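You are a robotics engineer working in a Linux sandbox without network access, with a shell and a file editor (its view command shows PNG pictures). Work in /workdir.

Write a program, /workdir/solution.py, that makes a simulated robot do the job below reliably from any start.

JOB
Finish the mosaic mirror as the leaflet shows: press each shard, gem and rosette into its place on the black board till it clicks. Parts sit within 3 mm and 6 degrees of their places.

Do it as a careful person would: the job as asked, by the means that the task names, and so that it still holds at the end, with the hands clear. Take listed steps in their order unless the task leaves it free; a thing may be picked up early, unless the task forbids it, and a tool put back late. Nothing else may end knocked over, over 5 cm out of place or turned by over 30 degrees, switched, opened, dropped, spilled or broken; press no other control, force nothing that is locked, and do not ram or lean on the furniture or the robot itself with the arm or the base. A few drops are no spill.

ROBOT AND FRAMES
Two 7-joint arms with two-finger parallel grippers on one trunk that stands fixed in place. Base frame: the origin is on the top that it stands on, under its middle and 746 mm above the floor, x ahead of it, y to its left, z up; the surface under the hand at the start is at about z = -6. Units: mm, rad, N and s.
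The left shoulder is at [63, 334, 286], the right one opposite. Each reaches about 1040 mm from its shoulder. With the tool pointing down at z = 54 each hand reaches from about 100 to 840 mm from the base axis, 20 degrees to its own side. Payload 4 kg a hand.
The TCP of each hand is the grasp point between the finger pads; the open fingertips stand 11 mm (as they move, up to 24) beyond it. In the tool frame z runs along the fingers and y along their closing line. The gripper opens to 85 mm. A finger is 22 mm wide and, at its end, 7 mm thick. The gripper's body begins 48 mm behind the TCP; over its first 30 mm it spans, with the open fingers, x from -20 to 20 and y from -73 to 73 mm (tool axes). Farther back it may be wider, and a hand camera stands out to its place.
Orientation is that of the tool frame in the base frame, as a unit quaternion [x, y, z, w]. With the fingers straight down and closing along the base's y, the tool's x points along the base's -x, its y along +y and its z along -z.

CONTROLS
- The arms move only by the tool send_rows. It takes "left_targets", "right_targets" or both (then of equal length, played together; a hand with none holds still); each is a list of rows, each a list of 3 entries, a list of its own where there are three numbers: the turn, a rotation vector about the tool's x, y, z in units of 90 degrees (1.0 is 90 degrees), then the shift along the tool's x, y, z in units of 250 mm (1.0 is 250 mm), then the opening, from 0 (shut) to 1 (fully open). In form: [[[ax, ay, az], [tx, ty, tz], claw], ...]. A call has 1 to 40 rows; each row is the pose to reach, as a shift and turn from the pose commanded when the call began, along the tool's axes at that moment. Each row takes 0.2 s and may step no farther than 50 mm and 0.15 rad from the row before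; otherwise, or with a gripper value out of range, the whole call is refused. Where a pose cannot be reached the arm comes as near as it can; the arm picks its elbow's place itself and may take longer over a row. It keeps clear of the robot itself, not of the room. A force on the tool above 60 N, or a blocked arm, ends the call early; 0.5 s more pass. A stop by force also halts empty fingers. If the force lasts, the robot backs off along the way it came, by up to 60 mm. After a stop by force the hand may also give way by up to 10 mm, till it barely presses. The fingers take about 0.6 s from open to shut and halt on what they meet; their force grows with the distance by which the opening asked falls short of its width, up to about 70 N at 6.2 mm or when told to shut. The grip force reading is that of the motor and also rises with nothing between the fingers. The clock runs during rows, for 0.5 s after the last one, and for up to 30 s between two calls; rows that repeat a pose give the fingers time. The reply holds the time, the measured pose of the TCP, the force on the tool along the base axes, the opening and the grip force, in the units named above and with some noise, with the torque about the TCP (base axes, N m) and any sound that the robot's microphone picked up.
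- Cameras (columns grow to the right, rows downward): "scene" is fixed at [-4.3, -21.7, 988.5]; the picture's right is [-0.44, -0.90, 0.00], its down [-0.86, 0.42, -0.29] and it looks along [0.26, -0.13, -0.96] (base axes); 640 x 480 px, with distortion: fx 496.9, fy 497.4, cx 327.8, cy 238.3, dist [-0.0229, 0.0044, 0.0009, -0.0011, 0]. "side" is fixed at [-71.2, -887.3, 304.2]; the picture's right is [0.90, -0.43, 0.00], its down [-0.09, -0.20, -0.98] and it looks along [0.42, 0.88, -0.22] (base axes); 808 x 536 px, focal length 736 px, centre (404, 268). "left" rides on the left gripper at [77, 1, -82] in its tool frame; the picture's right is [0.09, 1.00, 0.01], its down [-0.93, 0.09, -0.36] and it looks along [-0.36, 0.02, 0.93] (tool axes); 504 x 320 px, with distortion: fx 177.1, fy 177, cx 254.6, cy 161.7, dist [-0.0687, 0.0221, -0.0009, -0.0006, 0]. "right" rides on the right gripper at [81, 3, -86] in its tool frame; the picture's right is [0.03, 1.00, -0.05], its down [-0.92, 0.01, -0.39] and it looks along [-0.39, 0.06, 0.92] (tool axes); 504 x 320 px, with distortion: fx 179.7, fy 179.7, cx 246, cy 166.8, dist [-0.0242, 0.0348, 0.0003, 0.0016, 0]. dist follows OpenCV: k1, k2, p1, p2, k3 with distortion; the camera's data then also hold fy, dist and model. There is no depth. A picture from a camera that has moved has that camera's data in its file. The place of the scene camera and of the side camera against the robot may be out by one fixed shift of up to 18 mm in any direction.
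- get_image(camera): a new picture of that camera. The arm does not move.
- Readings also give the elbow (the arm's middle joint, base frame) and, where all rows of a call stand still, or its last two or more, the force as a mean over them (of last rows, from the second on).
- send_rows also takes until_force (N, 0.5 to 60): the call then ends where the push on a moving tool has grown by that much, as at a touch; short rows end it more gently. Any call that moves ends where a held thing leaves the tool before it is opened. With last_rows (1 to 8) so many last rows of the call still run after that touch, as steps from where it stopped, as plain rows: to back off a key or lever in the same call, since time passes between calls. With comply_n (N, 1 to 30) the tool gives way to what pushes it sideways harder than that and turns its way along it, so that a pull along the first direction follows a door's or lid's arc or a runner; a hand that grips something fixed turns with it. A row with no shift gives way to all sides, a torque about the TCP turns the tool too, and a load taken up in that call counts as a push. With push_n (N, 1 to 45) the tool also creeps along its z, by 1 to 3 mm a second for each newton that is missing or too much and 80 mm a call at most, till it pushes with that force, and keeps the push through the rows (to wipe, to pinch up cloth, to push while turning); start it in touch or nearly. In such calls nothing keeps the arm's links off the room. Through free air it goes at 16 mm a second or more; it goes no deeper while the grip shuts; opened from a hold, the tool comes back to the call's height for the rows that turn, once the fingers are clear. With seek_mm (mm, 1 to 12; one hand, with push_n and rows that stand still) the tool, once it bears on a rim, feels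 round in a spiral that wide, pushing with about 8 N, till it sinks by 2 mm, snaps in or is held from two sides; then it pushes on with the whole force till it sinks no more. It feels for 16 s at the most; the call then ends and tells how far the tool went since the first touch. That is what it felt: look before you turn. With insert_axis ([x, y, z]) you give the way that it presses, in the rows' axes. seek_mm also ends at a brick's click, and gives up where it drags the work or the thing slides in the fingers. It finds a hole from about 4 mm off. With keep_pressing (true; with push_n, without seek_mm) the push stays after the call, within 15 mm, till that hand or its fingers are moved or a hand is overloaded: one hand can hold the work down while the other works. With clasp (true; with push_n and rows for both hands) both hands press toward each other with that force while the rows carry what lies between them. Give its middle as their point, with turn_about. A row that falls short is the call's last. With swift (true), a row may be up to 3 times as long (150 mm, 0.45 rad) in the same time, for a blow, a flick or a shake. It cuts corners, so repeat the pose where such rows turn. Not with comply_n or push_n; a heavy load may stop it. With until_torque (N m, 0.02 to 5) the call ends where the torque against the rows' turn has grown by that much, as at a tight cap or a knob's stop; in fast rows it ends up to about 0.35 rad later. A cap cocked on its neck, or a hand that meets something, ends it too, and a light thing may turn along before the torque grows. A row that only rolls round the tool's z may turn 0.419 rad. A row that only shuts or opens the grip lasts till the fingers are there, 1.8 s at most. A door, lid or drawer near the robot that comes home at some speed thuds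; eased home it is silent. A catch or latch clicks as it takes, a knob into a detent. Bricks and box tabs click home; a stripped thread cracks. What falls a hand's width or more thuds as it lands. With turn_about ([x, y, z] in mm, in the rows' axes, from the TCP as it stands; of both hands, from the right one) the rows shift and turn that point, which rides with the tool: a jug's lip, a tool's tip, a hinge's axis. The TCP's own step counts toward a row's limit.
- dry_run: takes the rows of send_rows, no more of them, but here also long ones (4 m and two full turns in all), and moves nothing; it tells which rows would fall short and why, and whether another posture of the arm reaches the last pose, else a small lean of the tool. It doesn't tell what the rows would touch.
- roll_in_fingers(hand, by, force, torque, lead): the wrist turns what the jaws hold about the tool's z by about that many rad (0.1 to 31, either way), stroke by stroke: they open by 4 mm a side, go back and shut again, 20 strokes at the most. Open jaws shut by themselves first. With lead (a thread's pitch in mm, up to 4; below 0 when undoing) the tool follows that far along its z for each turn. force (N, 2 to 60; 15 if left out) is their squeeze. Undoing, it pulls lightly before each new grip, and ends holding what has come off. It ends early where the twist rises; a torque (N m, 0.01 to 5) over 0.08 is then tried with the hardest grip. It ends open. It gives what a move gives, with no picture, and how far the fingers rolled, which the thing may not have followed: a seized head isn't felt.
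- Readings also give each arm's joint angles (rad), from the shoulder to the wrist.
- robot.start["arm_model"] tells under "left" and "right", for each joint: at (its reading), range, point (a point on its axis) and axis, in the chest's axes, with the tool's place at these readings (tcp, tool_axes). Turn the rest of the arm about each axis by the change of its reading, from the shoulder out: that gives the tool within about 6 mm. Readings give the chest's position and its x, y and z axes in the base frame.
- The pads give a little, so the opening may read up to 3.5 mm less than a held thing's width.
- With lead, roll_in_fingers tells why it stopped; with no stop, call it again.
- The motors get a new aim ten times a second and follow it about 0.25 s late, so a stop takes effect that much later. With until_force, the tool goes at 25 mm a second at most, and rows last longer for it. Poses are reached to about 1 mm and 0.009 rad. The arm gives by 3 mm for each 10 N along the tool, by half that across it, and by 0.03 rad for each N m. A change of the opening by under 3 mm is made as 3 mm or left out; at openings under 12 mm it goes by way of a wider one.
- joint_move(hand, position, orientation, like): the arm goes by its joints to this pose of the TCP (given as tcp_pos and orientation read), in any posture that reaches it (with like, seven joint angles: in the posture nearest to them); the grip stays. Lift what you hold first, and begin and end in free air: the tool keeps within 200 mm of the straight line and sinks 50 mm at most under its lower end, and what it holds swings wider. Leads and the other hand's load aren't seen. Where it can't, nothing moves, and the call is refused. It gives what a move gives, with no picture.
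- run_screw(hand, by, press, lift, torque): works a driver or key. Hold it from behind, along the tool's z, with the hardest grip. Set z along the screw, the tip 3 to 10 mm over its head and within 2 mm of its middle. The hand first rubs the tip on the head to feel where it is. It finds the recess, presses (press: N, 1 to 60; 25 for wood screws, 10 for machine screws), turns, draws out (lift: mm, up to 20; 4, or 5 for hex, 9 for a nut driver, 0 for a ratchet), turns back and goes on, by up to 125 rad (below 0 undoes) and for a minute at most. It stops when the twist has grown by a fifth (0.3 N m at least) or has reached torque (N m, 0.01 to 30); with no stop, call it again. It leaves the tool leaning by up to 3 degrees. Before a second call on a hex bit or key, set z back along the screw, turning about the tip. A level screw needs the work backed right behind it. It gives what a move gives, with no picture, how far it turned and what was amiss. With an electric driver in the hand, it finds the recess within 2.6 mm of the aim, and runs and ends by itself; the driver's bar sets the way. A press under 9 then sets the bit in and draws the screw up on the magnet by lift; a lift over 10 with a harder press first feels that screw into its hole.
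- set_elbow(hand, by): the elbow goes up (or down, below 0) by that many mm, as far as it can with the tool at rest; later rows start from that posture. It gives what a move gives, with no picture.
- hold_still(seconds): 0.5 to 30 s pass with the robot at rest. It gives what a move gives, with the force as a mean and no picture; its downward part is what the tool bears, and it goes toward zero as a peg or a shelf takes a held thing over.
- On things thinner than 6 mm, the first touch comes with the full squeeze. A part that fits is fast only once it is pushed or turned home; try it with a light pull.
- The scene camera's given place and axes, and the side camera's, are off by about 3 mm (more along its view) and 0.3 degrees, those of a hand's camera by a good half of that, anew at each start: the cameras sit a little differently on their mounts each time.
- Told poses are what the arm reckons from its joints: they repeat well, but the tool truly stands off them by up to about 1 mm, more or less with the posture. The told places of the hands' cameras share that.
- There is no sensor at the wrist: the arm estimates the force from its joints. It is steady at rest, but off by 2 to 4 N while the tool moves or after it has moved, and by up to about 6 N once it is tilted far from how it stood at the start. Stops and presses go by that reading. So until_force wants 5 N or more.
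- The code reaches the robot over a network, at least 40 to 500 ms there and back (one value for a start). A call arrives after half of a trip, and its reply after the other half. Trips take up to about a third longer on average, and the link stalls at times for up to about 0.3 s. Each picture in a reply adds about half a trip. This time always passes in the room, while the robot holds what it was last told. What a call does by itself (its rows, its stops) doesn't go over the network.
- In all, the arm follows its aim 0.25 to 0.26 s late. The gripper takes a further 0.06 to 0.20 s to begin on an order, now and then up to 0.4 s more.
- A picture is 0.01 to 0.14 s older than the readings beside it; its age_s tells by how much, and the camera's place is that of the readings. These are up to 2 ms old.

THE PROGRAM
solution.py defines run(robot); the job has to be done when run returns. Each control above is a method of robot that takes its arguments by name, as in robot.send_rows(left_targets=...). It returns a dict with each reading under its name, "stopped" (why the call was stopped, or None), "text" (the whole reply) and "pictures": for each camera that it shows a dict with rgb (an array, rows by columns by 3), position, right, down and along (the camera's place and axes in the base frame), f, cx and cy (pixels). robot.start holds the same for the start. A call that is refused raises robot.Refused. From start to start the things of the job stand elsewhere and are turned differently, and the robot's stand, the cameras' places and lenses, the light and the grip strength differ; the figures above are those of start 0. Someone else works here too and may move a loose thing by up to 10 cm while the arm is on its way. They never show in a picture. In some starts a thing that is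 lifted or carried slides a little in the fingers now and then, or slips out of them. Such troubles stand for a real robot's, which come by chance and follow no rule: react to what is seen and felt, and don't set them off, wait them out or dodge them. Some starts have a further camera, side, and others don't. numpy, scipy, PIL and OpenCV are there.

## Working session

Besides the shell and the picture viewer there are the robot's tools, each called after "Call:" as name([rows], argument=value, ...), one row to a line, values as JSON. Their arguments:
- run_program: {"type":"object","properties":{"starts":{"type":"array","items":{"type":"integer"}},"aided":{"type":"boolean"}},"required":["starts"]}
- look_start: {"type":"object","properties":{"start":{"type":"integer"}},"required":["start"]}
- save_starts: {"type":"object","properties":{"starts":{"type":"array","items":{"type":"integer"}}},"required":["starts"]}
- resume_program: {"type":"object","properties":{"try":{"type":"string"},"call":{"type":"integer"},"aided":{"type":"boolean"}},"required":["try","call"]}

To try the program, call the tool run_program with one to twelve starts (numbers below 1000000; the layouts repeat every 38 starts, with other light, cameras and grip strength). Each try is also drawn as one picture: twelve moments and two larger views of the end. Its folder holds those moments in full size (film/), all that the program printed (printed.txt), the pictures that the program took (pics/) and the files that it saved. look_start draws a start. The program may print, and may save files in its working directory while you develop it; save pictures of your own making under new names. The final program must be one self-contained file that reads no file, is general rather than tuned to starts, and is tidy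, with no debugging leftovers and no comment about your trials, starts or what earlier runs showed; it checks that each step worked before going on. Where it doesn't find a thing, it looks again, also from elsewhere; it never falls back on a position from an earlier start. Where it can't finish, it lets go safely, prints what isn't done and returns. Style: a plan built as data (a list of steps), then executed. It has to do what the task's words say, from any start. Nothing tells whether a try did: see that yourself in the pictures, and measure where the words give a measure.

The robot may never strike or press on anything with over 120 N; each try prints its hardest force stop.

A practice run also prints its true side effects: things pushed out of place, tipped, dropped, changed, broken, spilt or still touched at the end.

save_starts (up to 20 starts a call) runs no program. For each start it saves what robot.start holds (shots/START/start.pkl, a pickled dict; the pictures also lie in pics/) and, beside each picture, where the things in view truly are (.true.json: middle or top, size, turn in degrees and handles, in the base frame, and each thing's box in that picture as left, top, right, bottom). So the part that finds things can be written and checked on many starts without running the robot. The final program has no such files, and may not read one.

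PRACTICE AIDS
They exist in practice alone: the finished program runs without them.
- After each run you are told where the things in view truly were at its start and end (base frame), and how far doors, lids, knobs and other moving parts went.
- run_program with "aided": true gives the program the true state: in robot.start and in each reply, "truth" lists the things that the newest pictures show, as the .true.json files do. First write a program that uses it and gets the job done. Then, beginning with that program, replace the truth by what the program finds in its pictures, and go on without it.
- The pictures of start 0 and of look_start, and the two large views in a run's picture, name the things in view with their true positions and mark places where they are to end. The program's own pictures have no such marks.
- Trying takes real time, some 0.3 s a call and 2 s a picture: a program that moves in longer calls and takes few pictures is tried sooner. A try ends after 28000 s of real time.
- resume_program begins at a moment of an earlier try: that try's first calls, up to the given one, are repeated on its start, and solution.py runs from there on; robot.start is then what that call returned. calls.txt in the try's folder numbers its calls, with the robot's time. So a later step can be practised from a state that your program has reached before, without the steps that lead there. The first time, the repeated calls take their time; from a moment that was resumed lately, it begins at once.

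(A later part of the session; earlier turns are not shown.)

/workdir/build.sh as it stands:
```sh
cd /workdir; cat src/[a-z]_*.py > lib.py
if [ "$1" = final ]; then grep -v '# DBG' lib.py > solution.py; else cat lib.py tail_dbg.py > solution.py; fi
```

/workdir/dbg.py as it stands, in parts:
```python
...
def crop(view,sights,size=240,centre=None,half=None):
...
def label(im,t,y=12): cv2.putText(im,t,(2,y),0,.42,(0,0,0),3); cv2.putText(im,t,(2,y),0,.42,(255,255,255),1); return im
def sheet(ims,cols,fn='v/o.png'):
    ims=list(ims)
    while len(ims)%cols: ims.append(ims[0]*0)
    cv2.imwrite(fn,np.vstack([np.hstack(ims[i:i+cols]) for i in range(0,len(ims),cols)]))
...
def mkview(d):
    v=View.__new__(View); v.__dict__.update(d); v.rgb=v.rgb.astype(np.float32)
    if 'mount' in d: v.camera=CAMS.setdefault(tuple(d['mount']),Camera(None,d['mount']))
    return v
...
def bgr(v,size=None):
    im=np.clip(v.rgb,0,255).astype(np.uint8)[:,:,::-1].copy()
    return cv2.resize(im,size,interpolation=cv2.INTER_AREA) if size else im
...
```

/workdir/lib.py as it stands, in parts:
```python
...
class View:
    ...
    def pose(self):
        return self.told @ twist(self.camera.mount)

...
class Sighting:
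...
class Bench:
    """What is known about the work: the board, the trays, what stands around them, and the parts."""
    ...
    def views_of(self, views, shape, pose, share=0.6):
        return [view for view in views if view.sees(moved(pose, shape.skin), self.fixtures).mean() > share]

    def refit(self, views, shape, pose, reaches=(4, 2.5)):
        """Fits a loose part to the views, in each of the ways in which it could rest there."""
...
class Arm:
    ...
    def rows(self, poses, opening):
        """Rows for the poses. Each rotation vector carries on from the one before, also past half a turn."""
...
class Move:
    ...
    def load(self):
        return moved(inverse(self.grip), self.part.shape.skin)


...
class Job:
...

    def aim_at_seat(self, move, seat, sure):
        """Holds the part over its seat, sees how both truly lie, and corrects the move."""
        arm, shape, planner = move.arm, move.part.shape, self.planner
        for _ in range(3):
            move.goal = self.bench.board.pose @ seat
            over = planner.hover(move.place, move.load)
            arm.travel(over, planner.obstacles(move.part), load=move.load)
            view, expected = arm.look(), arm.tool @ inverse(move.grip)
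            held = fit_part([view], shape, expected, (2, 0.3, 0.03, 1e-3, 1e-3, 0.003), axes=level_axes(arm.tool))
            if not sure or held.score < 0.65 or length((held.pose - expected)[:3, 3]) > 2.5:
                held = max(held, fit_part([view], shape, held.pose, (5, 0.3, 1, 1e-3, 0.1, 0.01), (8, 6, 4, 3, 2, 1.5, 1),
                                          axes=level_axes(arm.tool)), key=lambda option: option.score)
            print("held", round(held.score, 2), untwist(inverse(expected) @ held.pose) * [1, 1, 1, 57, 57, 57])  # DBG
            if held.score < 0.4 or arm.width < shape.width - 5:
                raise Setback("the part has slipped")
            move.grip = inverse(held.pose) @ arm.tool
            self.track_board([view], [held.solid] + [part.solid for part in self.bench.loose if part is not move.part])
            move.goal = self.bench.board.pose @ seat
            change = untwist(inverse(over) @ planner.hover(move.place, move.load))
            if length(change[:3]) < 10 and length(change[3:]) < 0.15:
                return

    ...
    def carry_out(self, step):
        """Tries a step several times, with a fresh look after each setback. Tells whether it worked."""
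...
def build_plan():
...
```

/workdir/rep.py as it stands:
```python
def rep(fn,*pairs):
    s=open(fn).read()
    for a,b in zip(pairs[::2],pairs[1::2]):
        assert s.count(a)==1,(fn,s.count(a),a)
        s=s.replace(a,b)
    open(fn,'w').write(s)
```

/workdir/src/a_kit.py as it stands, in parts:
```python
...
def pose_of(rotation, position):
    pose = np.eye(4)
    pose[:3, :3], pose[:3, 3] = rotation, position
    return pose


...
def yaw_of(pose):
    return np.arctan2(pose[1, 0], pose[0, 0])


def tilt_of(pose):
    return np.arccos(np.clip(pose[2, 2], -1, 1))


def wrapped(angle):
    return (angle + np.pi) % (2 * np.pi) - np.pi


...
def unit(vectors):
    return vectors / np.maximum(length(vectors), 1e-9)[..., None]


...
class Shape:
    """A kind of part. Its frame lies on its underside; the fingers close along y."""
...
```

```bash
cd /workdir && python - <<'E'
from rep import rep
rep('src/a_kit.py','''def wrapped(angle):''','''def level_axes(pose):
    """The frame that has this pose's y axis, and whose z axis points up as far as it can."""
    x = unit(np.cross(pose[:3, 1], (0, 0, 1)))
    return pose_of(np.column_stack([x, pose[:3, 1], np.cross(x, pose[:3, 1])]), pose[:3, 3])


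def wrapped(angle):''')
E
sh build.sh
cat > replay.py <<'E'
"""replay(run_dir, upto) -> job; runs lib against recorded replies"""
import lib, pickle
from dbg import *
class Done(BaseException): pass
class Fake:
    class Refused(Exception): pass
    def __init__(s,d,upto):
        s.start,s.calls=pickle.load(open(d+'/calls.pkl','rb')); s.n=0; s.upto=upto
    def __getattr__(s,name):
        def call(**k):
            if s.n>=min(s.upto,len(s.calls)): raise Done()
            nm,kk,r=s.calls[s.n]
            if nm!=name: print('DIVERGED at',s.n,nm,name); raise Done()
            s.n+=1
            if isinstance(r,str): raise s.Refused(r)
            return r
        return call
def replay(d,upto=10**9,mod=lib):
    import sys
    robot=Fake(d,upto); job=mod.Job(robot); frames=[]
    try:
        for st in mod.build_plan():
            if not job.carry_out(st): break
    except Done:
        tb=sys.exc_info()[2]
        while tb: frames.append(tb.tb_frame); tb=tb.tb_next
    return job,robot,frames
def own(d):
    import importlib.util,sys
    sp=importlib.util.spec_from_file_location('old',d+'/solution.py'); m=importlib.util.module_from_spec(sp); sys.modules['old']=m; sp.loader.exec_module(m); return m
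E
cat > t13.py <<'E'
from replay import *
keep=[]
o=lib.Bench.inspect
def ins(self,views,part):
    before=part.pose.copy(); r=o(self,views,part); keep.append((self,views,Sighting(part.shape,before,part.score),r)); return r
lib.Bench.inspect=ins
job,robot,fr=replay('runs/011_start3',73)
b,views,part,r=keep[0]
print(part.middle,np.degrees(yaw_of(part.pose)),tilt_of(part.pose),part.score,r)
for p in b.loose: print(p.shape.kind,p.middle,round(p.score,2),round(tilt_of(p.pose),2))
best=b.refit(views,part.shape,part.pose,(7,4,2.5)); print(best.middle,best.score,len(b.views_of(views,part.shape,part.pose)))
sheet([crop(v,[part],400) for v in views]+[bgr(v,(400,400)) for v in views],2)
E
python t13.py
```

```text
press in the teal shard: the teal part is not where it was
[ 215.96 -454.47   20.25] -1.4957992811402598 2.8662955852853374e-07 0.8477423906739783 False
green [ 361.82 -467.29   20.25] 0.95 0.0
rosette [475.91  56.08  19.48] 0.94 0.0
red [283.44  82.23  20.25] 0.94 0.0
rosette [486.67 213.63  19.48] 0.93 0.0
pink [388.1  184.16  20.25] 0.92 0.0
rosette [ 448.52 -333.14   19.48] 0.91 0.0
yellow [283.74 215.6   20.25] 0.91 0.0
rosette [ 437.49 -492.64   19.48] 0.87 0.0
blue [ 374.18 -305.72   21.16] 0.86 0.05
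purple [400.91  52.71  20.25] 0.85 0.0
teal [ 215.96 -454.47   20.25] 0.85 0.0
gem [488.81 111.98  20.25] 0.84 0.0
orange [ 149.14 -427.28    7.62] 0.84 0.0
gem [ 436.48 -434.67   20.25] 0.82 0.0
[ 216.45 -454.83   20.25] 0.2128899185709997 2
```

View /workdir/v/o.png

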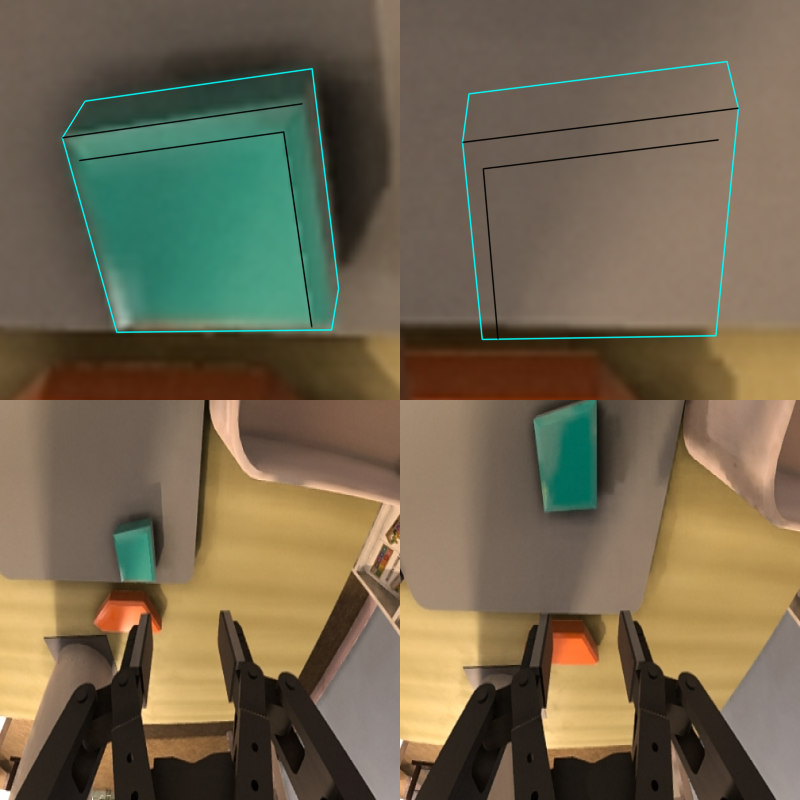

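Call:
run_program(starts=[3,11])

```text
start 3: the program ran to its end; ended at 1113 s after 577 calls; force stops 1, the hardest at 60 N; side effects: none; picture: runs/012_start3/film.png
truly, at the start (base frame, mm): black mirror board middle [347.0, -131.0, 9.0], turned -94.0 degrees; blue shard middle [374.0, -306.0, 21.0], turned 124.0 degrees; yellow shard middle [284.0, 213.0, 20.0], turned 18.0 degrees; pink shard middle [392.0, 185.0, 20.0], turned -55.0 degrees; teal shard middle [217.0, -454.0, 20.0], turned -91.0 degrees; orange shard middle [142.0, -428.0, 7.0], turned -50.0 degrees; purple shard middle [401.0, 53.0, 20.0], turned -170.0 degrees; green shard middle [366.0, -466.0, 20.0], turned 1.0 degrees; red shard middle [283.0, 80.0, 20.0], turned 78.0 degrees; white gem middle [489.0, 112.0, 20.0], turned -137.0 degrees; white gem middle [436.0, -435.0, 20.0], turned -115.0 degrees; gold rosette middle [487.0, 214.0, 15.0], turned 168.0 degrees; gold rosette middle [448.0, -333.0, 15.0], turned 49.0 degrees; gold rosette middle [476.0, 56.0, 15.0], turned 160.0 degrees; gold rosette middle [437.0, -493.0, 15.0], turned -35.0 degrees; mirror leaflet middle [630.0, -168.0, 132.0], turned -92.0 degrees
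truly, at the end (base frame, mm): black mirror board middle [343.0, -118.0, 9.0], turned -98.0 degrees; blue shard middle [380.0, -176.0, 22.0], turned -98.0 degrees; yellow shard middle [406.0, -124.0, 22.0], turned -98.0 degrees; pink shard middle [390.0, -64.0, 22.0], turned -97.0 degrees; teal shard middle [342.0, -41.0, 22.0], turned -97.0 degrees; orange shard middle [281.0, -49.0, 22.0], turned -98.0 degrees; purple shard middle [257.0, -102.0, 22.0], turned -98.0 degrees; green shard middle [265.0, -160.0, 22.0], turned -99.0 degrees; red shard middle [323.0, -191.0, 22.0], turned -98.0 degrees; white gem middle [349.0, 11.0, 22.0], turned -98.0 degrees; white gem middle [314.0, -243.0, 22.0], turned -98.0 degrees; gold rosette middle [271.0, 22.0, 17.0], turned -155.0 degrees; gold rosette middle [392.0, -254.0, 17.0], turned 84.0 degrees; gold rosette middle [427.0, 1.0, 17.0], turned 173.0 degrees; gold rosette middle [236.0, -233.0, 17.0], turned -98.0 degrees
[100] press in the pink shard: the pink part is not where it was
[282] press in the green shard: the part is not in its seat
[577] The mosaic mirror is finished.

start 11: the program ran to its end; ended at 1104 s after 625 calls; force stops 3, the hardest at 72 N; side effects: none; picture: runs/012_start11/film.png
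truly, at the start (base frame, mm): black mirror board middle [351.0, -31.0, 2.0], turned -98.0 degrees; blue shard middle [517.0, 243.0, 13.0], turned 66.0 degrees; yellow shard middle [204.0, 240.0, 6.0], turned -19.0 degrees; pink shard middle [347.0, -353.0, 13.0], turned -64.0 degrees; teal shard middle [351.0, -232.0, 13.0], turned -72.0 degrees; orange shard middle [175.0, -238.0, 11.0], turned 132.0 degrees; purple shard middle [375.0, 145.0, 13.0], turned 91.0 degrees; green shard middle [391.0, 219.0, 13.0], turned 107.0 degrees; red shard middle [267.0, 370.0, 13.0], turned 24.0 degrees; white gem middle [252.0, -348.0, 13.0], turned -128.0 degrees; white gem middle [473.0, -339.0, 12.0], turned 80.0 degrees; gold rosette middle [513.0, 303.0, 9.0], turned -5.0 degrees; gold rosette middle [439.0, -240.0, 9.0], turned -81.0 degrees; gold rosette middle [492.0, 146.0, 9.0], turned 57.0 degrees; gold rosette middle [417.0, -397.0, 9.0], turned -52.0 degrees; purple t-shirt middle [403.0, -570.0, 32.0], its own corners (two of the hem, then the upper outer ends) [[418.0, -491.0, -2.0], [426.0, -569.0, -2.0], [303.0, -573.0, -3.0], [483.0, -520.0, -1.0]], the middle of its top edge [338.0, -653.0, -2.0], 17% lying open
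truly, at the end (base frame, mm): black mirror board middle [331.0, -33.0, 2.0], turned -98.0 degrees; blue shard middle [367.0, -91.0, 16.0], turned -99.0 degrees; yellow shard middle [394.0, -40.0, 16.0], turned -98.0 degrees; pink shard middle [377.0, 21.0, 16.0], turned -98.0 degrees; teal shard middle [329.0, 43.0, 16.0], turned -98.0 degrees; orange shard middle [269.0, 35.0, 16.0], turned -97.0 degrees; purple shard middle [245.0, -17.0, 16.0], turned -98.0 degrees; green shard middle [253.0, -75.0, 17.0], turned -97.0 degrees; red shard middle [311.0, -106.0, 16.0], turned -99.0 degrees; white gem middle [336.0, 96.0, 16.0], turned -99.0 degrees; white gem middle [302.0, -158.0, 16.0], turned 82.0 degrees; gold rosette middle [259.0, 107.0, 11.0], turned 49.0 degrees; gold rosette middle [379.0, -169.0, 11.0], turned -72.0 degrees; gold rosette middle [414.0, 85.0, 11.0], turned 55.0 degrees; gold rosette middle [224.0, -148.0, 11.0], turned -71.0 degrees; purple t-shirt middle [403.0, -570.0, 32.0], its own corners (two of the hem, then the upper outer ends) [[418.0, -491.0, -2.0], [426.0, -569.0, -2.0], [303.0, -573.0, -3.0], [483.0, -520.0, -1.0]], the middle of its top edge [338.0, -653.0, -2.0], 17% lying open
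[115] press in the pink shard: the part is not in its seat
[625] The mosaic mirror is finished.
```

View /workdir/runs/012_start3/film.png

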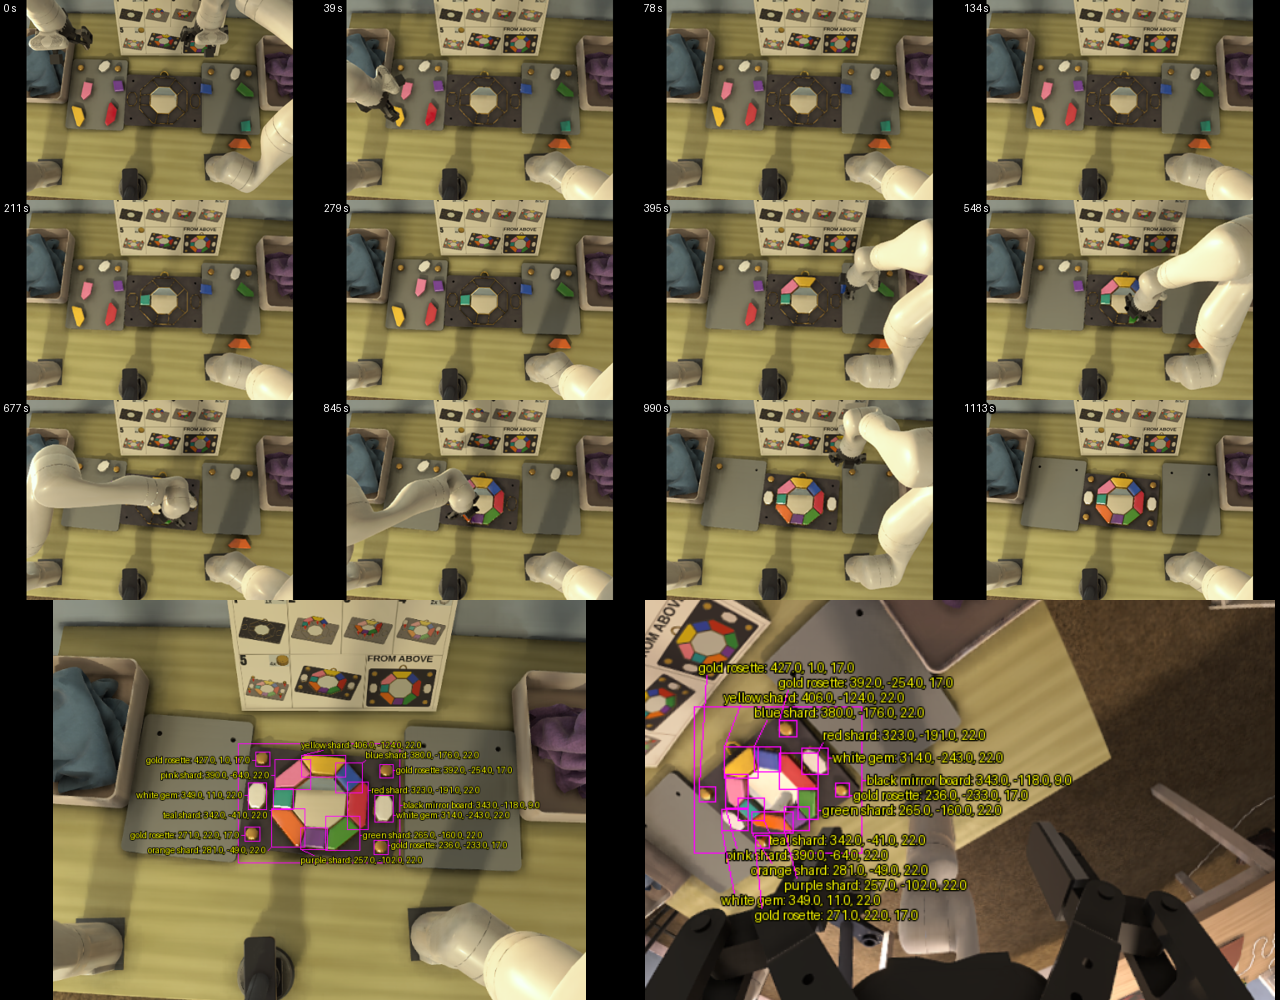

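```bash
cd /workdir; cut -c1-150 runs/012_start3/log.txt; echo; cut -c1-150 runs/012_start11/log.txt
```

```text
[73] == teal fit right [ 216.1 -454.4   20.2] s0.89 tilt0.00 lean0.19 c3.0
[81] held 0.86 [ 1.7  0.  -3.1 -0.  -3.5  0. ]
[83] contact [ 0.3 -0.2  4. ] False
[84] sought [-0.9 -1.6  3.7] False
[86] heard snap [-5.2, -3.4, 41.1]
[90] seated 0.64 [-0.5 -1.5  0.7]
[100] press in the pink shard: the pink part is not where it was
[138] == pink fit left [399.4 126.7  20.2] s0.86 tilt0.00 lean0.00 c0.7
[146] held 0.87 [-0.5  0.1  0.  -0.  -0.   0. ]
[148] contact [1.7 1.  2.4] False
[151] heard snap [-8.0, 10.3, 40.9]
[155] seated 0.73 [-2.2  0.7  0.2]
[165] == yellow fit right [282.9 215.3  20.2] s0.85 tilt0.00 lean0.00 c1.0
[173] held 0.71 [-1.5 -0.1  0.  -0.  -0.  -0. ]
[175] contact [1.2 0.8 1.6] False
[178] heard snap [-0.1, 1.3, 1.5]
[182] seated 0.59 [ 1.1  0.8 -0.9]
[190] == blue fit right [ 372.9 -307.    21.2] s0.87 tilt0.05 lean0.00 c1.0
[198] held 0.86 [ 0.3  0.3  0.  -0.   0.  -0. ]
[200] contact [-0.2 -0.5  1.6] False
[202] heard snap [-5.9, -3.3, 39.0]
[206] seated 0.86 [ 0.7 -0.1 -0. ]
[214] == red fit right [283.6  82.7  20.2] s0.84 tilt0.00 lean0.00 c0.9
[222] held 0.81 [-2.4  0.2  0.7 -0.   4.9  0.1]
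[224] contact [-0.3 -0.8  3.9] False
[225] sought [2.  0.2 2.4] False
[227] heard snap [-6.4, 0.9, 45.0]
[231] seated 0.82 [ 1.5 -0.1 -0.7]
[239] == green fit right [ 362.  -469.4   20.2] s0.84 tilt0.00 lean0.19 c2.3
[247] held 0.74 [-2.  -0.1  3.1  0.   1.3 -0.3]
[249] contact [1.2 3.7 3.4] False
[250] sought [1.8 0.3 1.3] False
[259] held 0.85 [-0.9  0.   2.2  0.  -0.8 -0.3]
[261] contact [0.5 0.1 3.3] False
[262] sought [-1.6 -1.6  3.4] False
[271] held 0.84 [-0.2  0.1  0.2  0.  -0.1 -0. ]
[273] contact [-0.2 -0.   3.6] False
[274] sought [ 8.4 -3.2  3.6] False
[282] seated 0.01 [0.  0.2 0.1]
[282] press in the green shard: the part is not in its seat
[322] == green fit left [ 264.7 -153.8   25.4] s0.72 tilt0.00 lean0.00 c0.7
[330] held 0.73 [ 0.9  0.   0.  -0.  -0.   0. ]
[332] contact [ 0.7 -0.4  6.7] False
[333] sought [ 4.8 -1.4  3.8] False
[336] heard snap [-2.7, 11.1, 39.6]
[340] seated 0.86 [ 1.2 -0.5 -0.9]
[350] == purple fit right [398.4  63.2  20.2] s0.92 tilt0.00 lean0.00 c0.8
[358] held 0.81 [-0.1  0.2  0.  -0.  -0.   0. ]
[360] contact [-0.5  0.5  0.7] False
[362] heard snap [-2.9, -3.9, 46.1]
[366] seated 0.92 [-1.1  0.2  0. ]
[370] dry - left hand would fall short: row 19, 20, 21, 22 (row 19: the arm would meet the robot's body; short by 19.0 mm and 0.035 rad; another postu
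[371] dry - left hand would fall short: row 19, 20, 21, 22, 23 (row 19: the arm would meet the robot's body; short by 19.0 mm and 0.035 rad; another p
[372] dry - left hand would fall short: row 19, 20, 21, 22, 23 (row 19: the arm would meet the robot's body; short by 19.0 mm and 0.035 rad; another p
[373] dry - left hand would fall short: row 19, 20, 21, 22 (row 19: the arm would meet the robot's body; short by 19.0 mm and 0.035 rad; another postu
[383] dry - left hand would fall short: row 19, 20, 21, 22 (row 19: the arm would meet the robot's body; short by 21.0 mm and 0.035 rad; another postu
[384] dry - left hand would fall short: row 19, 20, 21, 22, 23 (row 19: the arm would meet the robot's body; short by 21.0 mm and 0.035 rad; another p
[385] dry - left hand would fall short: row 19, 20, 21, 22, 23 (row 19: the arm would meet the robot's body; short by 20.0 mm and 0.035 rad; another p
[386] dry - left hand would fall short: row 19, 20, 21, 22 (row 19: the arm would meet the robot's body; short by 20.0 mm and 0.035 rad; another postu
[387] == orange lay right [ 148.1 -426.9    7.6] s0.71 tilt0.00 lean0.57 c10.2
[408] == orange fit left [172.3 -62.2   7.6] s0.75 tilt0.00 lean0.00 c0.9
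[416] held 0.71 [-0.5 -0.1 -0.   0.  -0.  -0. ]
[418] contact [-0.4 -0.1  1.8] False
[421] heard snap [-5.1, 9.8, 46.7]
[425] seated 0.76 [ 0.1  1.1 -0. ]
[433] == gem fit left [489.7 117.6  20.2] s0.80 tilt0.00 lean0.00 c0.6
[441] held 0.78 [-0.1  0.1  0.  -0.  -0.   0. ]
[443] contact [ 0.  -0.2  2.1] False
[446] heard snap [-7.4, 8.5, 44.3]
[450] seated 0.81 [ 0.8 -0.2  0.1]
[461] == gem fit right [ 436.6 -435.8   20.2] s0.90 tilt0.00 lean0.00 c0.8
[469] held 0.95 [ 1.3  0.2  0.   0.   0.  -0. ]
[471] contact [-1.5  0.3  4.3] False
[472] sought [ 2.5 -1.2  2.9] False
[474] heard snap [-5.7, -3.7, 44.9]
[478] seated 0.51 [ 1.6 -0.5 -0.1]
[486] == rosette fit right [473.9  63.   19.4] s0.74 tilt0.00 lean0.00 c0.3
[494] held 0.67 [ 1.   0.6 -0.  -0.   0.  -0. ]
[496] contact [-0.   0.5 10.2] False
[497] heard snap [0.7, -0.1, 3.5]
[497] sought [ 1.5 -0.3  1.7] True
[501] seated 0.65 [ 0.2 -0.9  0. ]
[509] == rosette fit right [ 449.  -338.3   19.4] s0.76 tilt0.00 lean0.00 c0.3
[517] held 0.71 [ 0.5 -0.3 -0.   0.   0.  -0. ]
[519] heard snap [1.6, 1.6, 3.1]
[519] contact [ 0.6 -0.7  1.2] True
[523] seated 0.62 [-0.1 -0.4  0. ]
[533] == rosette fit left [494.6 221.   19.4] s0.87 tilt0.00 lean0.19 c1.8
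[541] held 0.89 [-0.2 -0.4 -0.  -0.  -0.  -0. ]
[543] heard snap [2.0, 0.8, 2.1]
[543] contact [-1.3 -2.2  2.6] True
[547] seated 0.73 [-0.4 -0.1 -0. ]
[558] == rosette fit right [ 436.2 -496.7   19.4] s0.74 tilt0.00 lean0.19 c2.3
[566] held 0.73 [ 0.1 -0.2  0.  -0.  -0.   0. ]
[568] contact [-1.5 -0.9  8.8] False
[569] heard snap [2.1, 0.2, 2.9]
[569] sought [0.2 0.7 0.5] True
[573] seated 0.65 [0.1 0.7 0. ]
[577] The mosaic mirror is finished.
[577] cpu 56 s

[73] == teal fit right [ 349.6 -232.2   13.8] s0.87 tilt0.00 lean0.00 c0.8
[81] held 0.86 [ 0.2  0.   0.   0.   0.  -0. ]
[83] contact [ 0.1 -0.2  2.8] False
[86] heard snap [-5.4, -8.0, 40.3]
[90] seated 0.87 [-0.9  0.3  0.5]
[98] == pink fit right [ 341.  -353.    13.8] s0.74 tilt0.00 lean0.00 c0.9
[106] held 0.73 [-1.2  0.  -0.   0.  -0.  -0. ]
[108] contact [ 0.6 -0.2  4.9] False
[109] sought [-11.1  -8.8   1.9] False
[111] heard snap [-6.0, -12.1, 39.4]
[113] heard pop [0.7, -0.2, -1.2]
[114] heard snap [0.5, -0.5, -1.9]
[115] seated 0.08 [ 0.3 -0.8 -0.1]
[115] press in the pink shard: the part is not in its seat
[154] == pink fit left [380.1  27.5  19. ] s0.64 tilt0.00 lean0.00 c0.7
[159] heard pop [-0.3, -1.0, -0.8]
[162] held 0.8 [-4.1  0.1 -1.3 -0.  -0.4 -0.1]
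[164] contact [ 2.  -0.6  5.9] False
[165] sought [ 1.3 -5.5  5.9] False
[167] heard snap [-4.6, -0.7, 37.0]
[171] seated 0.42 [ 1.2 -3.1 -0.1]
[181] == yellow fit right [205.9 243.7   6.5] s0.82 tilt0.20 lean0.00 c2.0
[189] held 0.89 [-1.  -0.5  0.  -0.   0.   0. ]
[191] contact [ 1.6  0.6 -0.4] False
[194] heard snap [-6.3, -5.7, 39.6]
[198] seated 0.7 [-0.8 -0.3 -0.4]
[208] == blue fit left [518.3 255.2  13.8] s0.83 tilt0.00 lean0.00 c0.9
[216] held 0.72 [ 0.2  0.1  1.3 -0.  -3.4 -0. ]
[218] contact [ 0.  -2.6  2.6] False
[230] held 0.67 [ 0.1 -0.1  1.   0.  -2.3 -0.1]
[232] contact [-0.5 -0.7  2. ] False
[245] held 0.72 [ 0.7  0.1  0.8 -0.   1.1 -0.1]
[247] contact [0.5 0.1 2.2] False
[265] heard snap [-5.3, 9.5, 42.0]
[268] seated 0.79 [ 0.3 -0.8 -0.7]
[278] == red fit right [265.9 376.6  10.3] s0.57 tilt0.25 lean0.19 c4.1
[286] held 0.69 [-1.9 -0.4  0.  -0.   0.   0.1]
[288] contact [-0.5  0.3 10.8] False
[289] sought [1.4 2.2 6. ] False
[292] heard snap [-2.0, -5.9, 46.1]
[296] seated 0.51 [ 2.4  1.4 -1. ]
[304] == green fit right [394.5 225.   13.8] s0.81 tilt0.00 lean0.00 c1.0
[312] held 0.66 [10.5  0.3  2.5  0.  15.2  0.5]
[315] held 0.72 [ 0.  -0.5  1.2  0.1  9.3  0.1]
[318] held 0.73 [-4.7 -0.2  1.1  0.1  7.4  0.1]
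[320] contact [-1.3 -1.9  9.7] False
[321] sought [-3.5  2.4 10.5] False
[330] held 0.67 [-6.1 -0.   2.   0.2 12.7 -0.8]
[333] held 0.69 [-11.8   0.2   0.6  -0.    6.3  -0.4]
[335] contact [-1.8  0.4 11.7] False
[336] sought [2.3 7.1 6.7] False
[345] held 1.0 [-5.6  0.3  0.6 -0.   3.2  0.2]
[347] contact [-0.7  1.  10.6] False
[348] sought [ 3.1  0.8 10.3] False
[367] seated 0.43 [-0.  0.  0.]
[375] == purple fit left [377.4 151.   13.8] s0.87 tilt0.00 lean0.00 c0.9
[383] held 0.75 [ 0.8  0.1  0.  -0.  -0.  -0. ]
[385] contact [ 0.3 -0.2  1.6] False
[387] heard snap [-2.6, 7.0, 38.1]
[391] seated 0.89 [1.  0.7 0.1]
[399] == orange drag left [ 157.2 -241.8    1.1] s0.66 tilt0.00 lean0.00 c6.4
[412] == orange fit left [ 141.4 -227.7    1.1] s0.79 tilt0.00 lean0.00 c3.0
[420] held 0.82 [ 1.1  0.4  0.  -0.   0.  -0.1]
[422] contact [ 0.9 -0.7  3.1] False
[423] sought [ 6.1 -2.6  1.3] False
[425] heard snap [-1.3, 5.6, 45.9]
[429] seated 0.66 [ 2.  -1.  -1.2]
[437] == gem fit left [ 250.1 -356.6   13.8] s0.84 tilt0.00 lean0.00 c2.0
[445] held 0.84 [ 5.3  0.   0.4 -0.   3.6  0.1]
[448] held 0.75 [ 0.1 -0.1  0.  -0.  -0.   0. ]
[450] contact [-3.  -3.3  1.8] False
[461] held 0.87 [ 0.6  0.1  0.  -0.   0.  -0. ]
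[463] contact [-0.6 -0.2  1. ] False
[473] held 0.9 [ 0.2  0.1  0.  -0.   0.  -0. ]
[475] contact [0.3 0.3 1. ] False
[493] heard snap [-5.4, -8.2, 39.6]
[496] seated 0.84 [ 0.1 -0.3 -0. ]
[504] == gem fit right [ 489.1 -345.1    7.6] s0.87 tilt0.29 lean0.00 c1.2
[512] held 0.8 [0.4 0.4 0.  0.  0.  0. ]
[515] contact [-0.1 -0.2  1.4] False
[517] heard snap [-4.3, -3.0, 37.7]
[521] seated 0.76 [-1.1 -0.3  0. ]
[532] == rosette fit left [493.6 154.4  13. ] s0.85 tilt0.00 lean0.00 c0.3
[540] held 0.74 [ 0.8 -0.4  0.   0.   0.   0. ]
[542] heard snap [3.1, -0.7, -0.8]
[542] contact [-0.   0.1 -0.4] True
[546] seated 0.71 [-0.2 -0.1 -0. ]
[556] == rosette fit right [ 440.8 -244.5   13. ] s0.86 tilt0.00 lean0.00 c0.3
[564] held 0.72 [ 1.6  0.   0.  -0.   0.  -0. ]
[566] contact [-1.5  2.3  9.2] False
[567] heard snap [0.3, 0.4, 0.9]
[567] sought [ 0.2 -1.4  0.7] True
[571] seated 0.69 [-0.5 -0.7  0. ]
[581] == rosette fit left [511.9 312.2  13. ] s0.86 tilt0.00 lean0.00 c0.5
[589] held 0.86 [ 0.1  0.2 -0.   0.  -0.  -0. ]
[591] heard snap [1.9, -1.3, -1.1]
[591] contact [-1.1 -1.3  1.8] True
[595] seated 0.67 [-0.3  0.2 -0. ]
[606] == rosette fit right [ 421.6 -399.9   13. ] s0.84 tilt0.00 lean0.19 c1.8
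[614] held 0.87 [-0.1 -0.1  0.  -0.   0.   0. ]
[616] contact [-3.2 -1.3  8.8] False
[617] heard snap [1.5, 0.0, 1.2]
[617] sought [0.5 0.2 0.5] True
[621] seated 0.72 [ 0.4 -0.2  0. ]
[625] The mosaic mirror is finished.
[625] cpu 53 s
```

```bash
cd /workdir && head -c 700 shots/3/pics/000_scene.true.json; echo; cat > t14.py <<'E'
from replay import *
import sys
d=sys.argv[1]; m=own(d); keep=[]
o=m.Job.track_board
def tb(self,views,solids=()):
    f=sys._getframe(1)
    r=o(self,views,solids)
    if f.f_code.co_name=='aim_at_seat':
        L=f.f_locals; keep.append(dict(n=self.robot.n,view=dict(vars(views[0]),camera=None,mount=views[0].camera.mount.copy(),rgb=views[0].rgb.astype(np.uint8)),kind=L['shape'].kind,scale=L['shape'].scale,exp=L['expected'],held=L['held'].pose,tool=L['arm'].tool,board=self.bench.board.pose,seated=[(s.kind,p) for s,p in self.bench.board.seated],width=L['arm'].width))
    return r
m.Job.track_board=tb; m.print=lambda *a:None
replay(d,mod=m); pickle.dump(keep,open(d+'/held.pkl','wb'))
E
python t14.py runs/012_start3 & python t14.py runs/012_start11; wait
cat > t15.py <<'E'
from dbg import *
ims=[]
for d,ns in (('runs/012_start11',(106,216,286,312,315,318,330,333,345,445)),('runs/012_start3',(81,222,247,259,271,469))):
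    for h in pickle.load(open(d+'/held.pkl','rb')):
        if h['n'] in ns:
            v=mkview(h['view']); s=Shape(h['kind'],h['scale'])
            ims.append(label(crop(v,[Sighting(s,h['held'])],320),f"{d[-2:]} {h['n']} w{h['width']:.1f}/{s.width:.1f}"))
sheet(ims,4)
E
python t15.py
```

```text
{"time_s": 0.0, "things": [{"name": "black mirror board", "centre": [347.0, -131.0, 9.0], "size": [312.0, 236.0, 20.0], "yaw": -94.0, "tilt": 0, "foot_top_z": [-1.0, 19.0], "box": [234, 170, 421, 307]}, {"name": "blue shard", "centre": [374.0, -306.0, 21.0], "size": [55.0, 61.0, 16.0], "yaw": 124.0, "tilt": 3, "foot_top_z": [11.0, 32.0], "box": [416, 200, 445, 227]}, {"name": "yellow shard", "centre": [284.0, 213.0, 20.0], "size": [92.0, 37.0, 16.0], "yaw": 18.0, "tilt": 0, "foot_top_z": [12.0, 28.0], "box": [109, 254, 141, 305]}, {"name": "pink shard", "centre": [392.0, 185.0, 20.0], "size": [68.0, 63.0, 16.0], "yaw": -55.0, "tilt": 0, "foot_top_z": [12.0, 28.0], "box": [131, 196, 160, 241]
```

View /workdir/v/o.png

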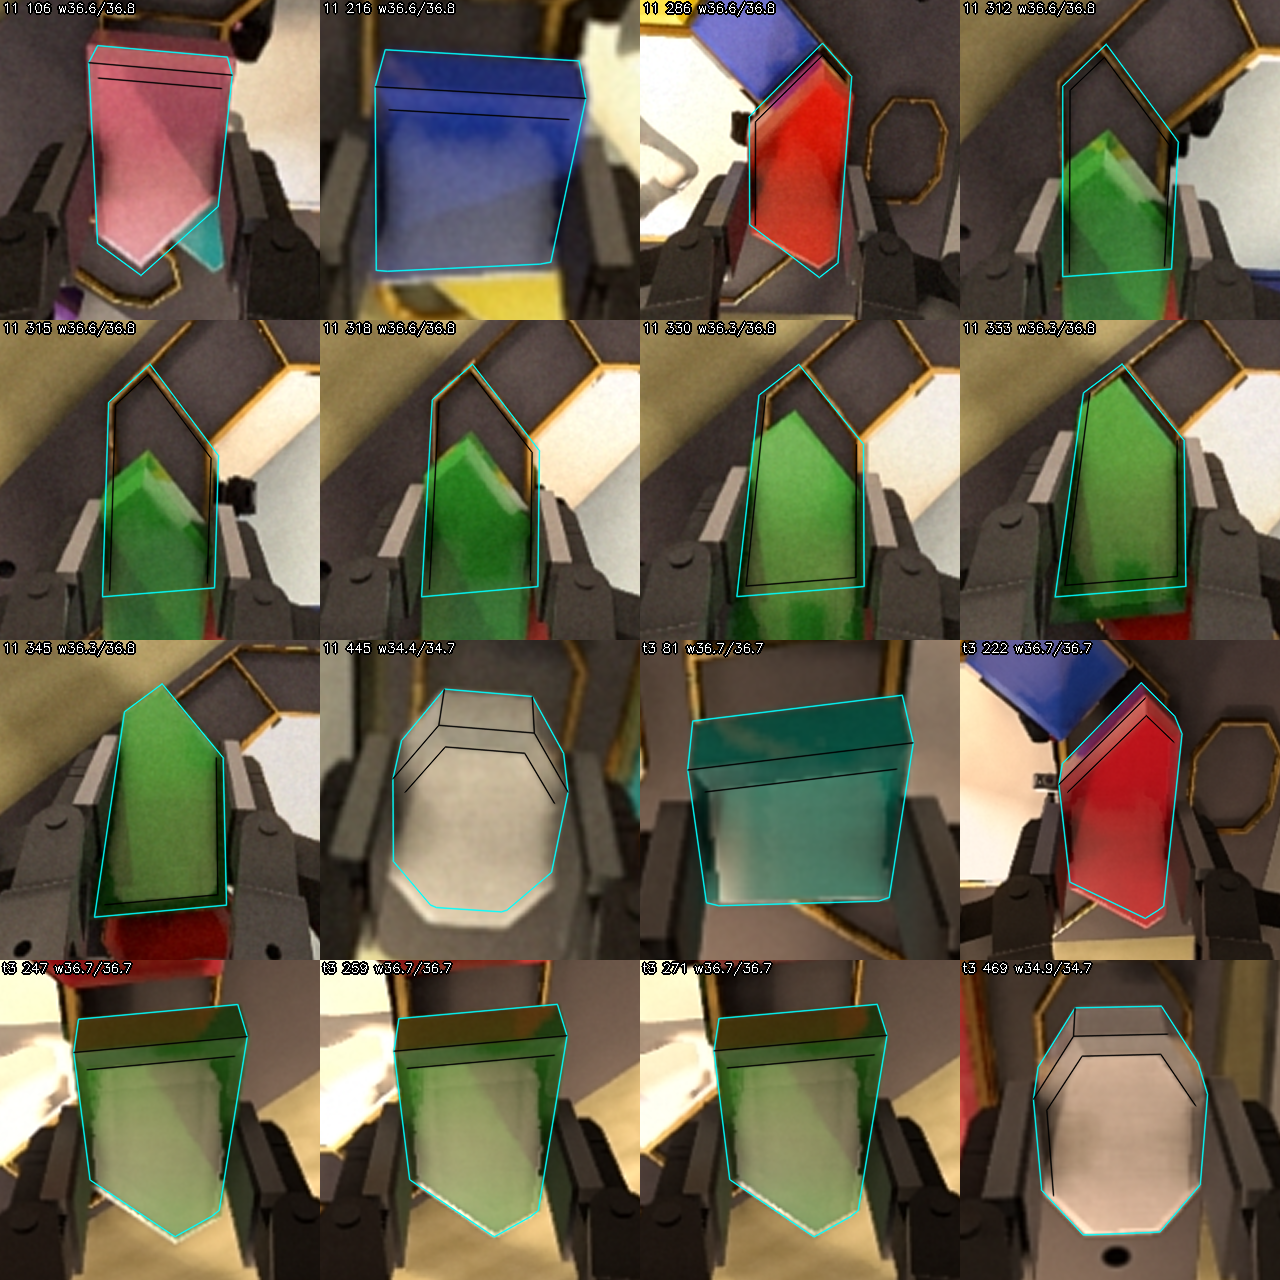

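```bash
cd /workdir && cat > show.py <<'E'
"""show.py run a b : readings of calls a..b"""
from dbg import *
import sys
st,calls=pickle.load(open('runs/'+sys.argv[1]+'/calls.pkl','rb'))
np.set_printoptions(precision=1)
for a,b in zip(sys.argv[2::2],sys.argv[3::2]):
  for n in range(int(a),int(b)+1):
    nm,k,r=calls[n-1]
    if isinstance(r,str): print(n,nm,'REFUSED',r); continue
    if nm=='send_rows':
        h='left' if 'left_targets' in k else 'right'; rows=k[h+'_targets']
        print(n,h[0],len(rows),np.array(rows[-1][1])*250,f"o{rows[-1][2]*85:.0f}",{a:b for a,b in k.items() if 'targets' not in a and a!='insert_axis'} or '','->',r[h+'_tcp_pos'],'F',r[h+'_contact_force'],'w',r[h+'_grip_width'],r[h+'_finger_force'],(r['stopped'] or '')[:70],r.get('heard') or '')
    elif nm!='dry_run': print(n,nm,k.get('camera',''))
E
python show.py 012_start11 107 115 217 224 260 266 305 312 358 367 449 456
cat > t16.py <<'E'
from dbg import *
st,calls=pickle.load(open('runs/012_start11/calls.pkl','rb'))
ims=[]
for n in list(range(298,313))+list(range(431,446)):
    nm,k,r=calls[n-1]
    if nm=='get_image': ims.append(label(r['pictures'][k['camera']]['rgb'][:,:,::-1].copy(),str(n)))
sheet(ims,3)
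E
python t16.py
```

```text
107 r 3 [ 0.9  0.2 19.7] o0  -> [393.6, 21.7, 44.4] F [0.4, 0.7, -0.8] w 36.3 72.1  
108 r 4 [ 0. -0. 16.] o0 {'until_force': 6} -> [394.2, 22.2, 41.8] F [-0.3, -0.5, -0.1] w 36.6 72.4 stopped in row 3 (right hand): the force on the tool changed by as muc 
109 r 2 [0. 0. 0.] o0 {'push_n': 12, 'seek_mm': 4} -> [380.4, 26.4, 38.8] F [-0.3, -7.4, 11.1] w 36.3 72.8  
110 r 4 [0.7 0.7 8. ] o0  -> [380.6, 26.3, 38.6] F [-2.4, -9.6, 26.0] w 36.3 72.8  
111 r 4 [0.8 1.  8. ] o0  -> [380.5, 26.0, 37.7] F [-6.0, -12.1, 39.4] w 36.6 72.9  snap
112 r 4 [-12.8   6.9 -11.9] o0  -> [372.5, 32.1, 37.7] F [7.1, -4.1, 10.6] w 36.6 72.4  
113 r 1 [0. 0. 0.] o44  -> [372.4, 32.0, 37.5] F [0.7, -0.2, -1.2] w 44.4 0.0  pop
114 r 3 [ -0.1   0.1 -35. ] o44  -> [366.5, 33.8, 65.8] F [0.5, -0.5, -1.9] w 44.4 0.1  snap
115 get_image right
217 l 4 [ 0.2 -1.5 20.9] o0  -> [365.6, -81.2, 41.5] F [0.2, -1.5, -0.3] w 36.6 73.0  
218 l 4 [ 1.  0. 16.] o0 {'until_force': 6} -> [366.0, -83.2, 38.3] F [0.1, -1.4, 0.1] w 36.6 73.0 stopped in row 3 (left hand): the force on the tool changed by as much 
219 l 4 [0.4 0.1 8. ] o0  -> [366.2, -82.4, 37.9] F [-1.3, 2.1, 15.4] w 36.6 72.8  
220 l 4 [0.3 0.5 8. ] o0  -> [366.4, -82.5, 36.7] F [-0.9, 3.1, 27.3] w 36.6 72.6  
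221 l 4 [0.1 0.6 8. ] o0  -> [366.6, -82.6, 36.2] F [-2.2, 4.8, 40.4] w 36.6 72.2  
222 l 3 [-0.1  0.8  3.8] o0  -> [366.8, -82.8, 36.1] F [-3.1, 3.4, 46.0] w 36.6 72.8  
223 l 2 [0.  0.7 1.9] o0  -> [366.8, -82.8, 36.1] F [-0.5, 5.4, 49.7] w 36.6 72.5  
224 l 2 [-0.5  0.7  0.7] o0  -> [366.8, -82.8, 36.0] F [-0.2, 4.5, 50.3] w 36.6 72.9  
261 l 16 [-0.6 -0.  12.9] o0  -> [368.9, -84.6, 58.1] F [1.0, -1.6, 0.6] w 0.0 58.3  
262 l 5 [ 0.  0. 18.] o0 {'until_force': 5} -> [369.0, -84.4, 49.9] F [0.9, -1.0, 1.5] w 0.0 58.7 stopped in row 4 (left hand): the force on the tool changed by as much 
263 l 4 [-0.1  0.   8. ] o0  -> [369.1, -84.9, 49.7] F [-2.0, 3.6, 16.1] w 0.0 63.1  
264 l 4 [-0.8  0.   8. ] o0  -> [369.0, -84.9, 49.6] F [-3.2, 6.7, 30.6] w 0.0 63.1  
265 l 4 [-1.2 -0.   7.3] o0  -> [368.7, -84.4, 48.4] F [-5.3, 9.5, 42.0] w 0.0 62.8  snap
266 l 4 [  1.9   0.3 -21.8] o0  -> [368.8, -84.4, 48.6] F [0.5, 0.2, 3.4] w 0.0 62.7  
306 r 6 [-1.7 -5.8 -0. ] o51  -> [407.0, 217.6, 57.0] F [0.6, -1.0, -0.5] w 51.1 0.0  
307 r 8 [ 0.   0.  29.3] o51 {'until_force': 9} -> [406.5, 217.8, 27.0] F [-0.5, -0.9, 1.1] w 51.1 0.0  
308 r 1 [0. 0. 0.] o0  -> [406.8, 218.4, 28.4] F [-0.7, -0.9, 1.4] w 36.6 71.9  
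309 r 3 [ -0.   -0.  -29.3] o0  -> [406.9, 218.0, 56.8] F [1.0, 0.5, -1.2] w 36.6 71.0  
311 r 26 [  4.7 324.3  -0. ] o0  -> [256.5, -69.8, 58.0] F [2.0, 0.7, -0.6] w 36.6 71.7  
312 get_image right
359 r 29 [ 132.  -254.5 -497.1] o85  -> [260.8, -500.2, 449.6] F [0.9, 1.3, -0.8] w 85.1 0.1  
360 joint_move 
363 l 26 [-375.   428.8  392.1] o0  -> [247.7, -70.6, 56.7] F [1.3, 0.2, 0.2] w 0.0 56.2  
364 l 5 [ 0.  0. 18.] o0 {'until_force': 5} -> [248.0, -69.9, 49.8] F [1.0, -0.7, 1.8] w 0.0 56.3 stopped in row 4 (left hand): the force on the tool changed by as much 
365 l 2 [0. 0. 0.] o0  -> [248.2, -70.0, 49.8] F [1.1, -0.9, 1.4] w 0.0 56.3  
366 l 3 [ -0.2   0.1 -30. ] o0  -> [247.4, -70.3, 79.7] F [1.0, -0.7, -0.7] w 0.0 56.7  
367 get_image right
449 l 3 [ 0.9 -0.  19.7] o0  -> [347.2, 97.8, 38.1] F [1.2, -1.0, 1.4] w 34.4 72.2  
450 l 4 [ 1. -0. 16.] o0 {'until_force': 6} -> [347.3, 97.7, 36.7] F [1.4, -1.4, 1.3] w 34.4 72.2 stopped in row 3 (left hand): the force on the tool changed by as much 
451 l 4 [0.6 0.1 8. ] o0  -> [347.8, 97.1, 36.3] F [-1.8, -0.4, 17.6] w 34.4 72.5  
452 l 4 [0.2 0.  8. ] o0  -> [347.8, 97.3, 35.8] F [-6.2, 1.9, 36.7] w 34.4 72.8  
453 l 3 [-0.6 -0.2  5.6] o0  -> [347.7, 97.5, 35.6] F [-7.1, 4.8, 49.5] w 34.4 72.2  
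454 l 2 [-1.  -0.6  1.4] o0  -> [347.8, 97.6, 35.4] F [-5.1, 3.7, 51.3] w 34.4 72.3  
455 l 2 [-0.8 -0.5  0.8] o0  -> [347.8, 97.6, 35.3] F [-3.5, 4.0, 53.2] w 34.4 72.8  
456 l 4 [  2.3   1.2 -22.4] o0  -> [348.0, 98.1, 35.3] F [1.0, -1.4, 1.6] w 34.4 72.5  
```

View /workdir/v/o.png

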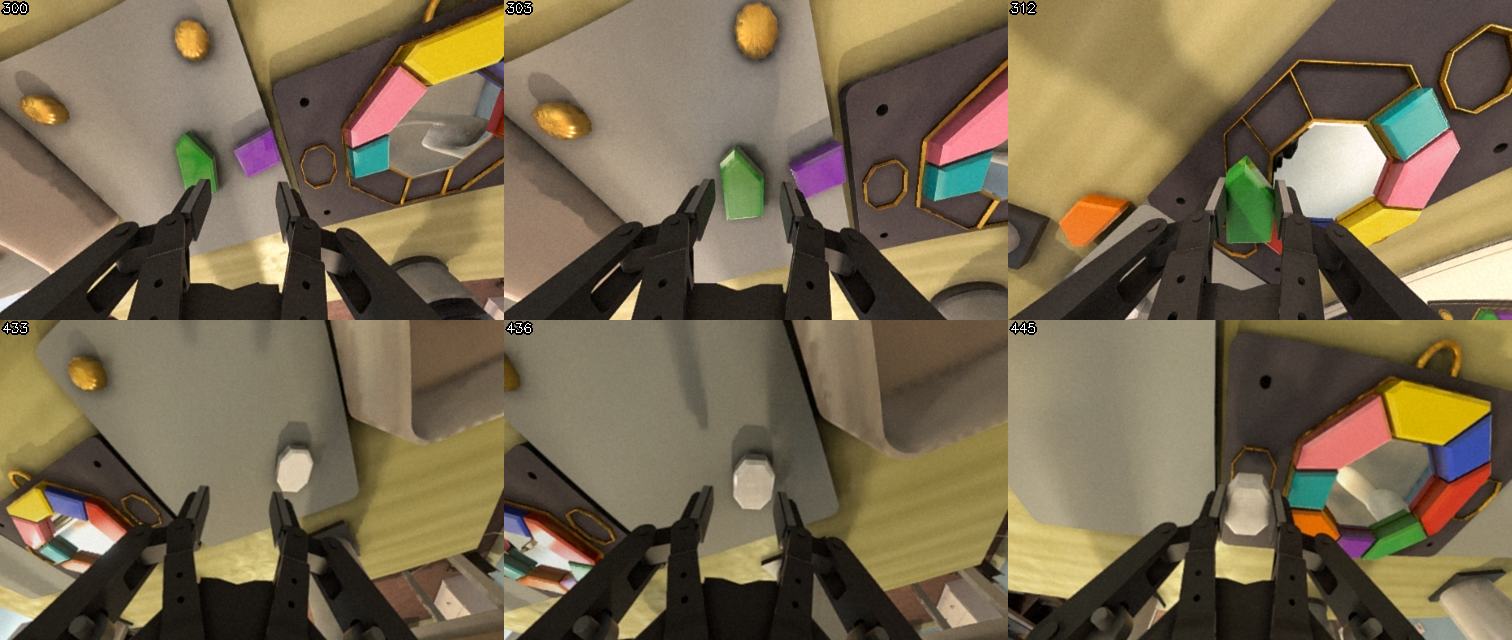

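```bash
cd /workdir && cat > t15.py <<'E'
from dbg import *
ims=[]
for d in ('runs/012_start11','runs/012_start3'):
    last=-99
    for h in pickle.load(open(d+'/held.pkl','rb')):
        if h['n']-last>18:
            v=mkview(h['view']); s=Shape(h['kind'],h['scale'])
            ims.append(label(crop(v,[Sighting(s,h['exp'])],256),f"{d[-2:]} {h['n']} w{h['width']:.1f}/{s.width:.1f}"))
        last=h['n']
sheet(ims,6)
E
python t15.py
```

```text
(no output)
```

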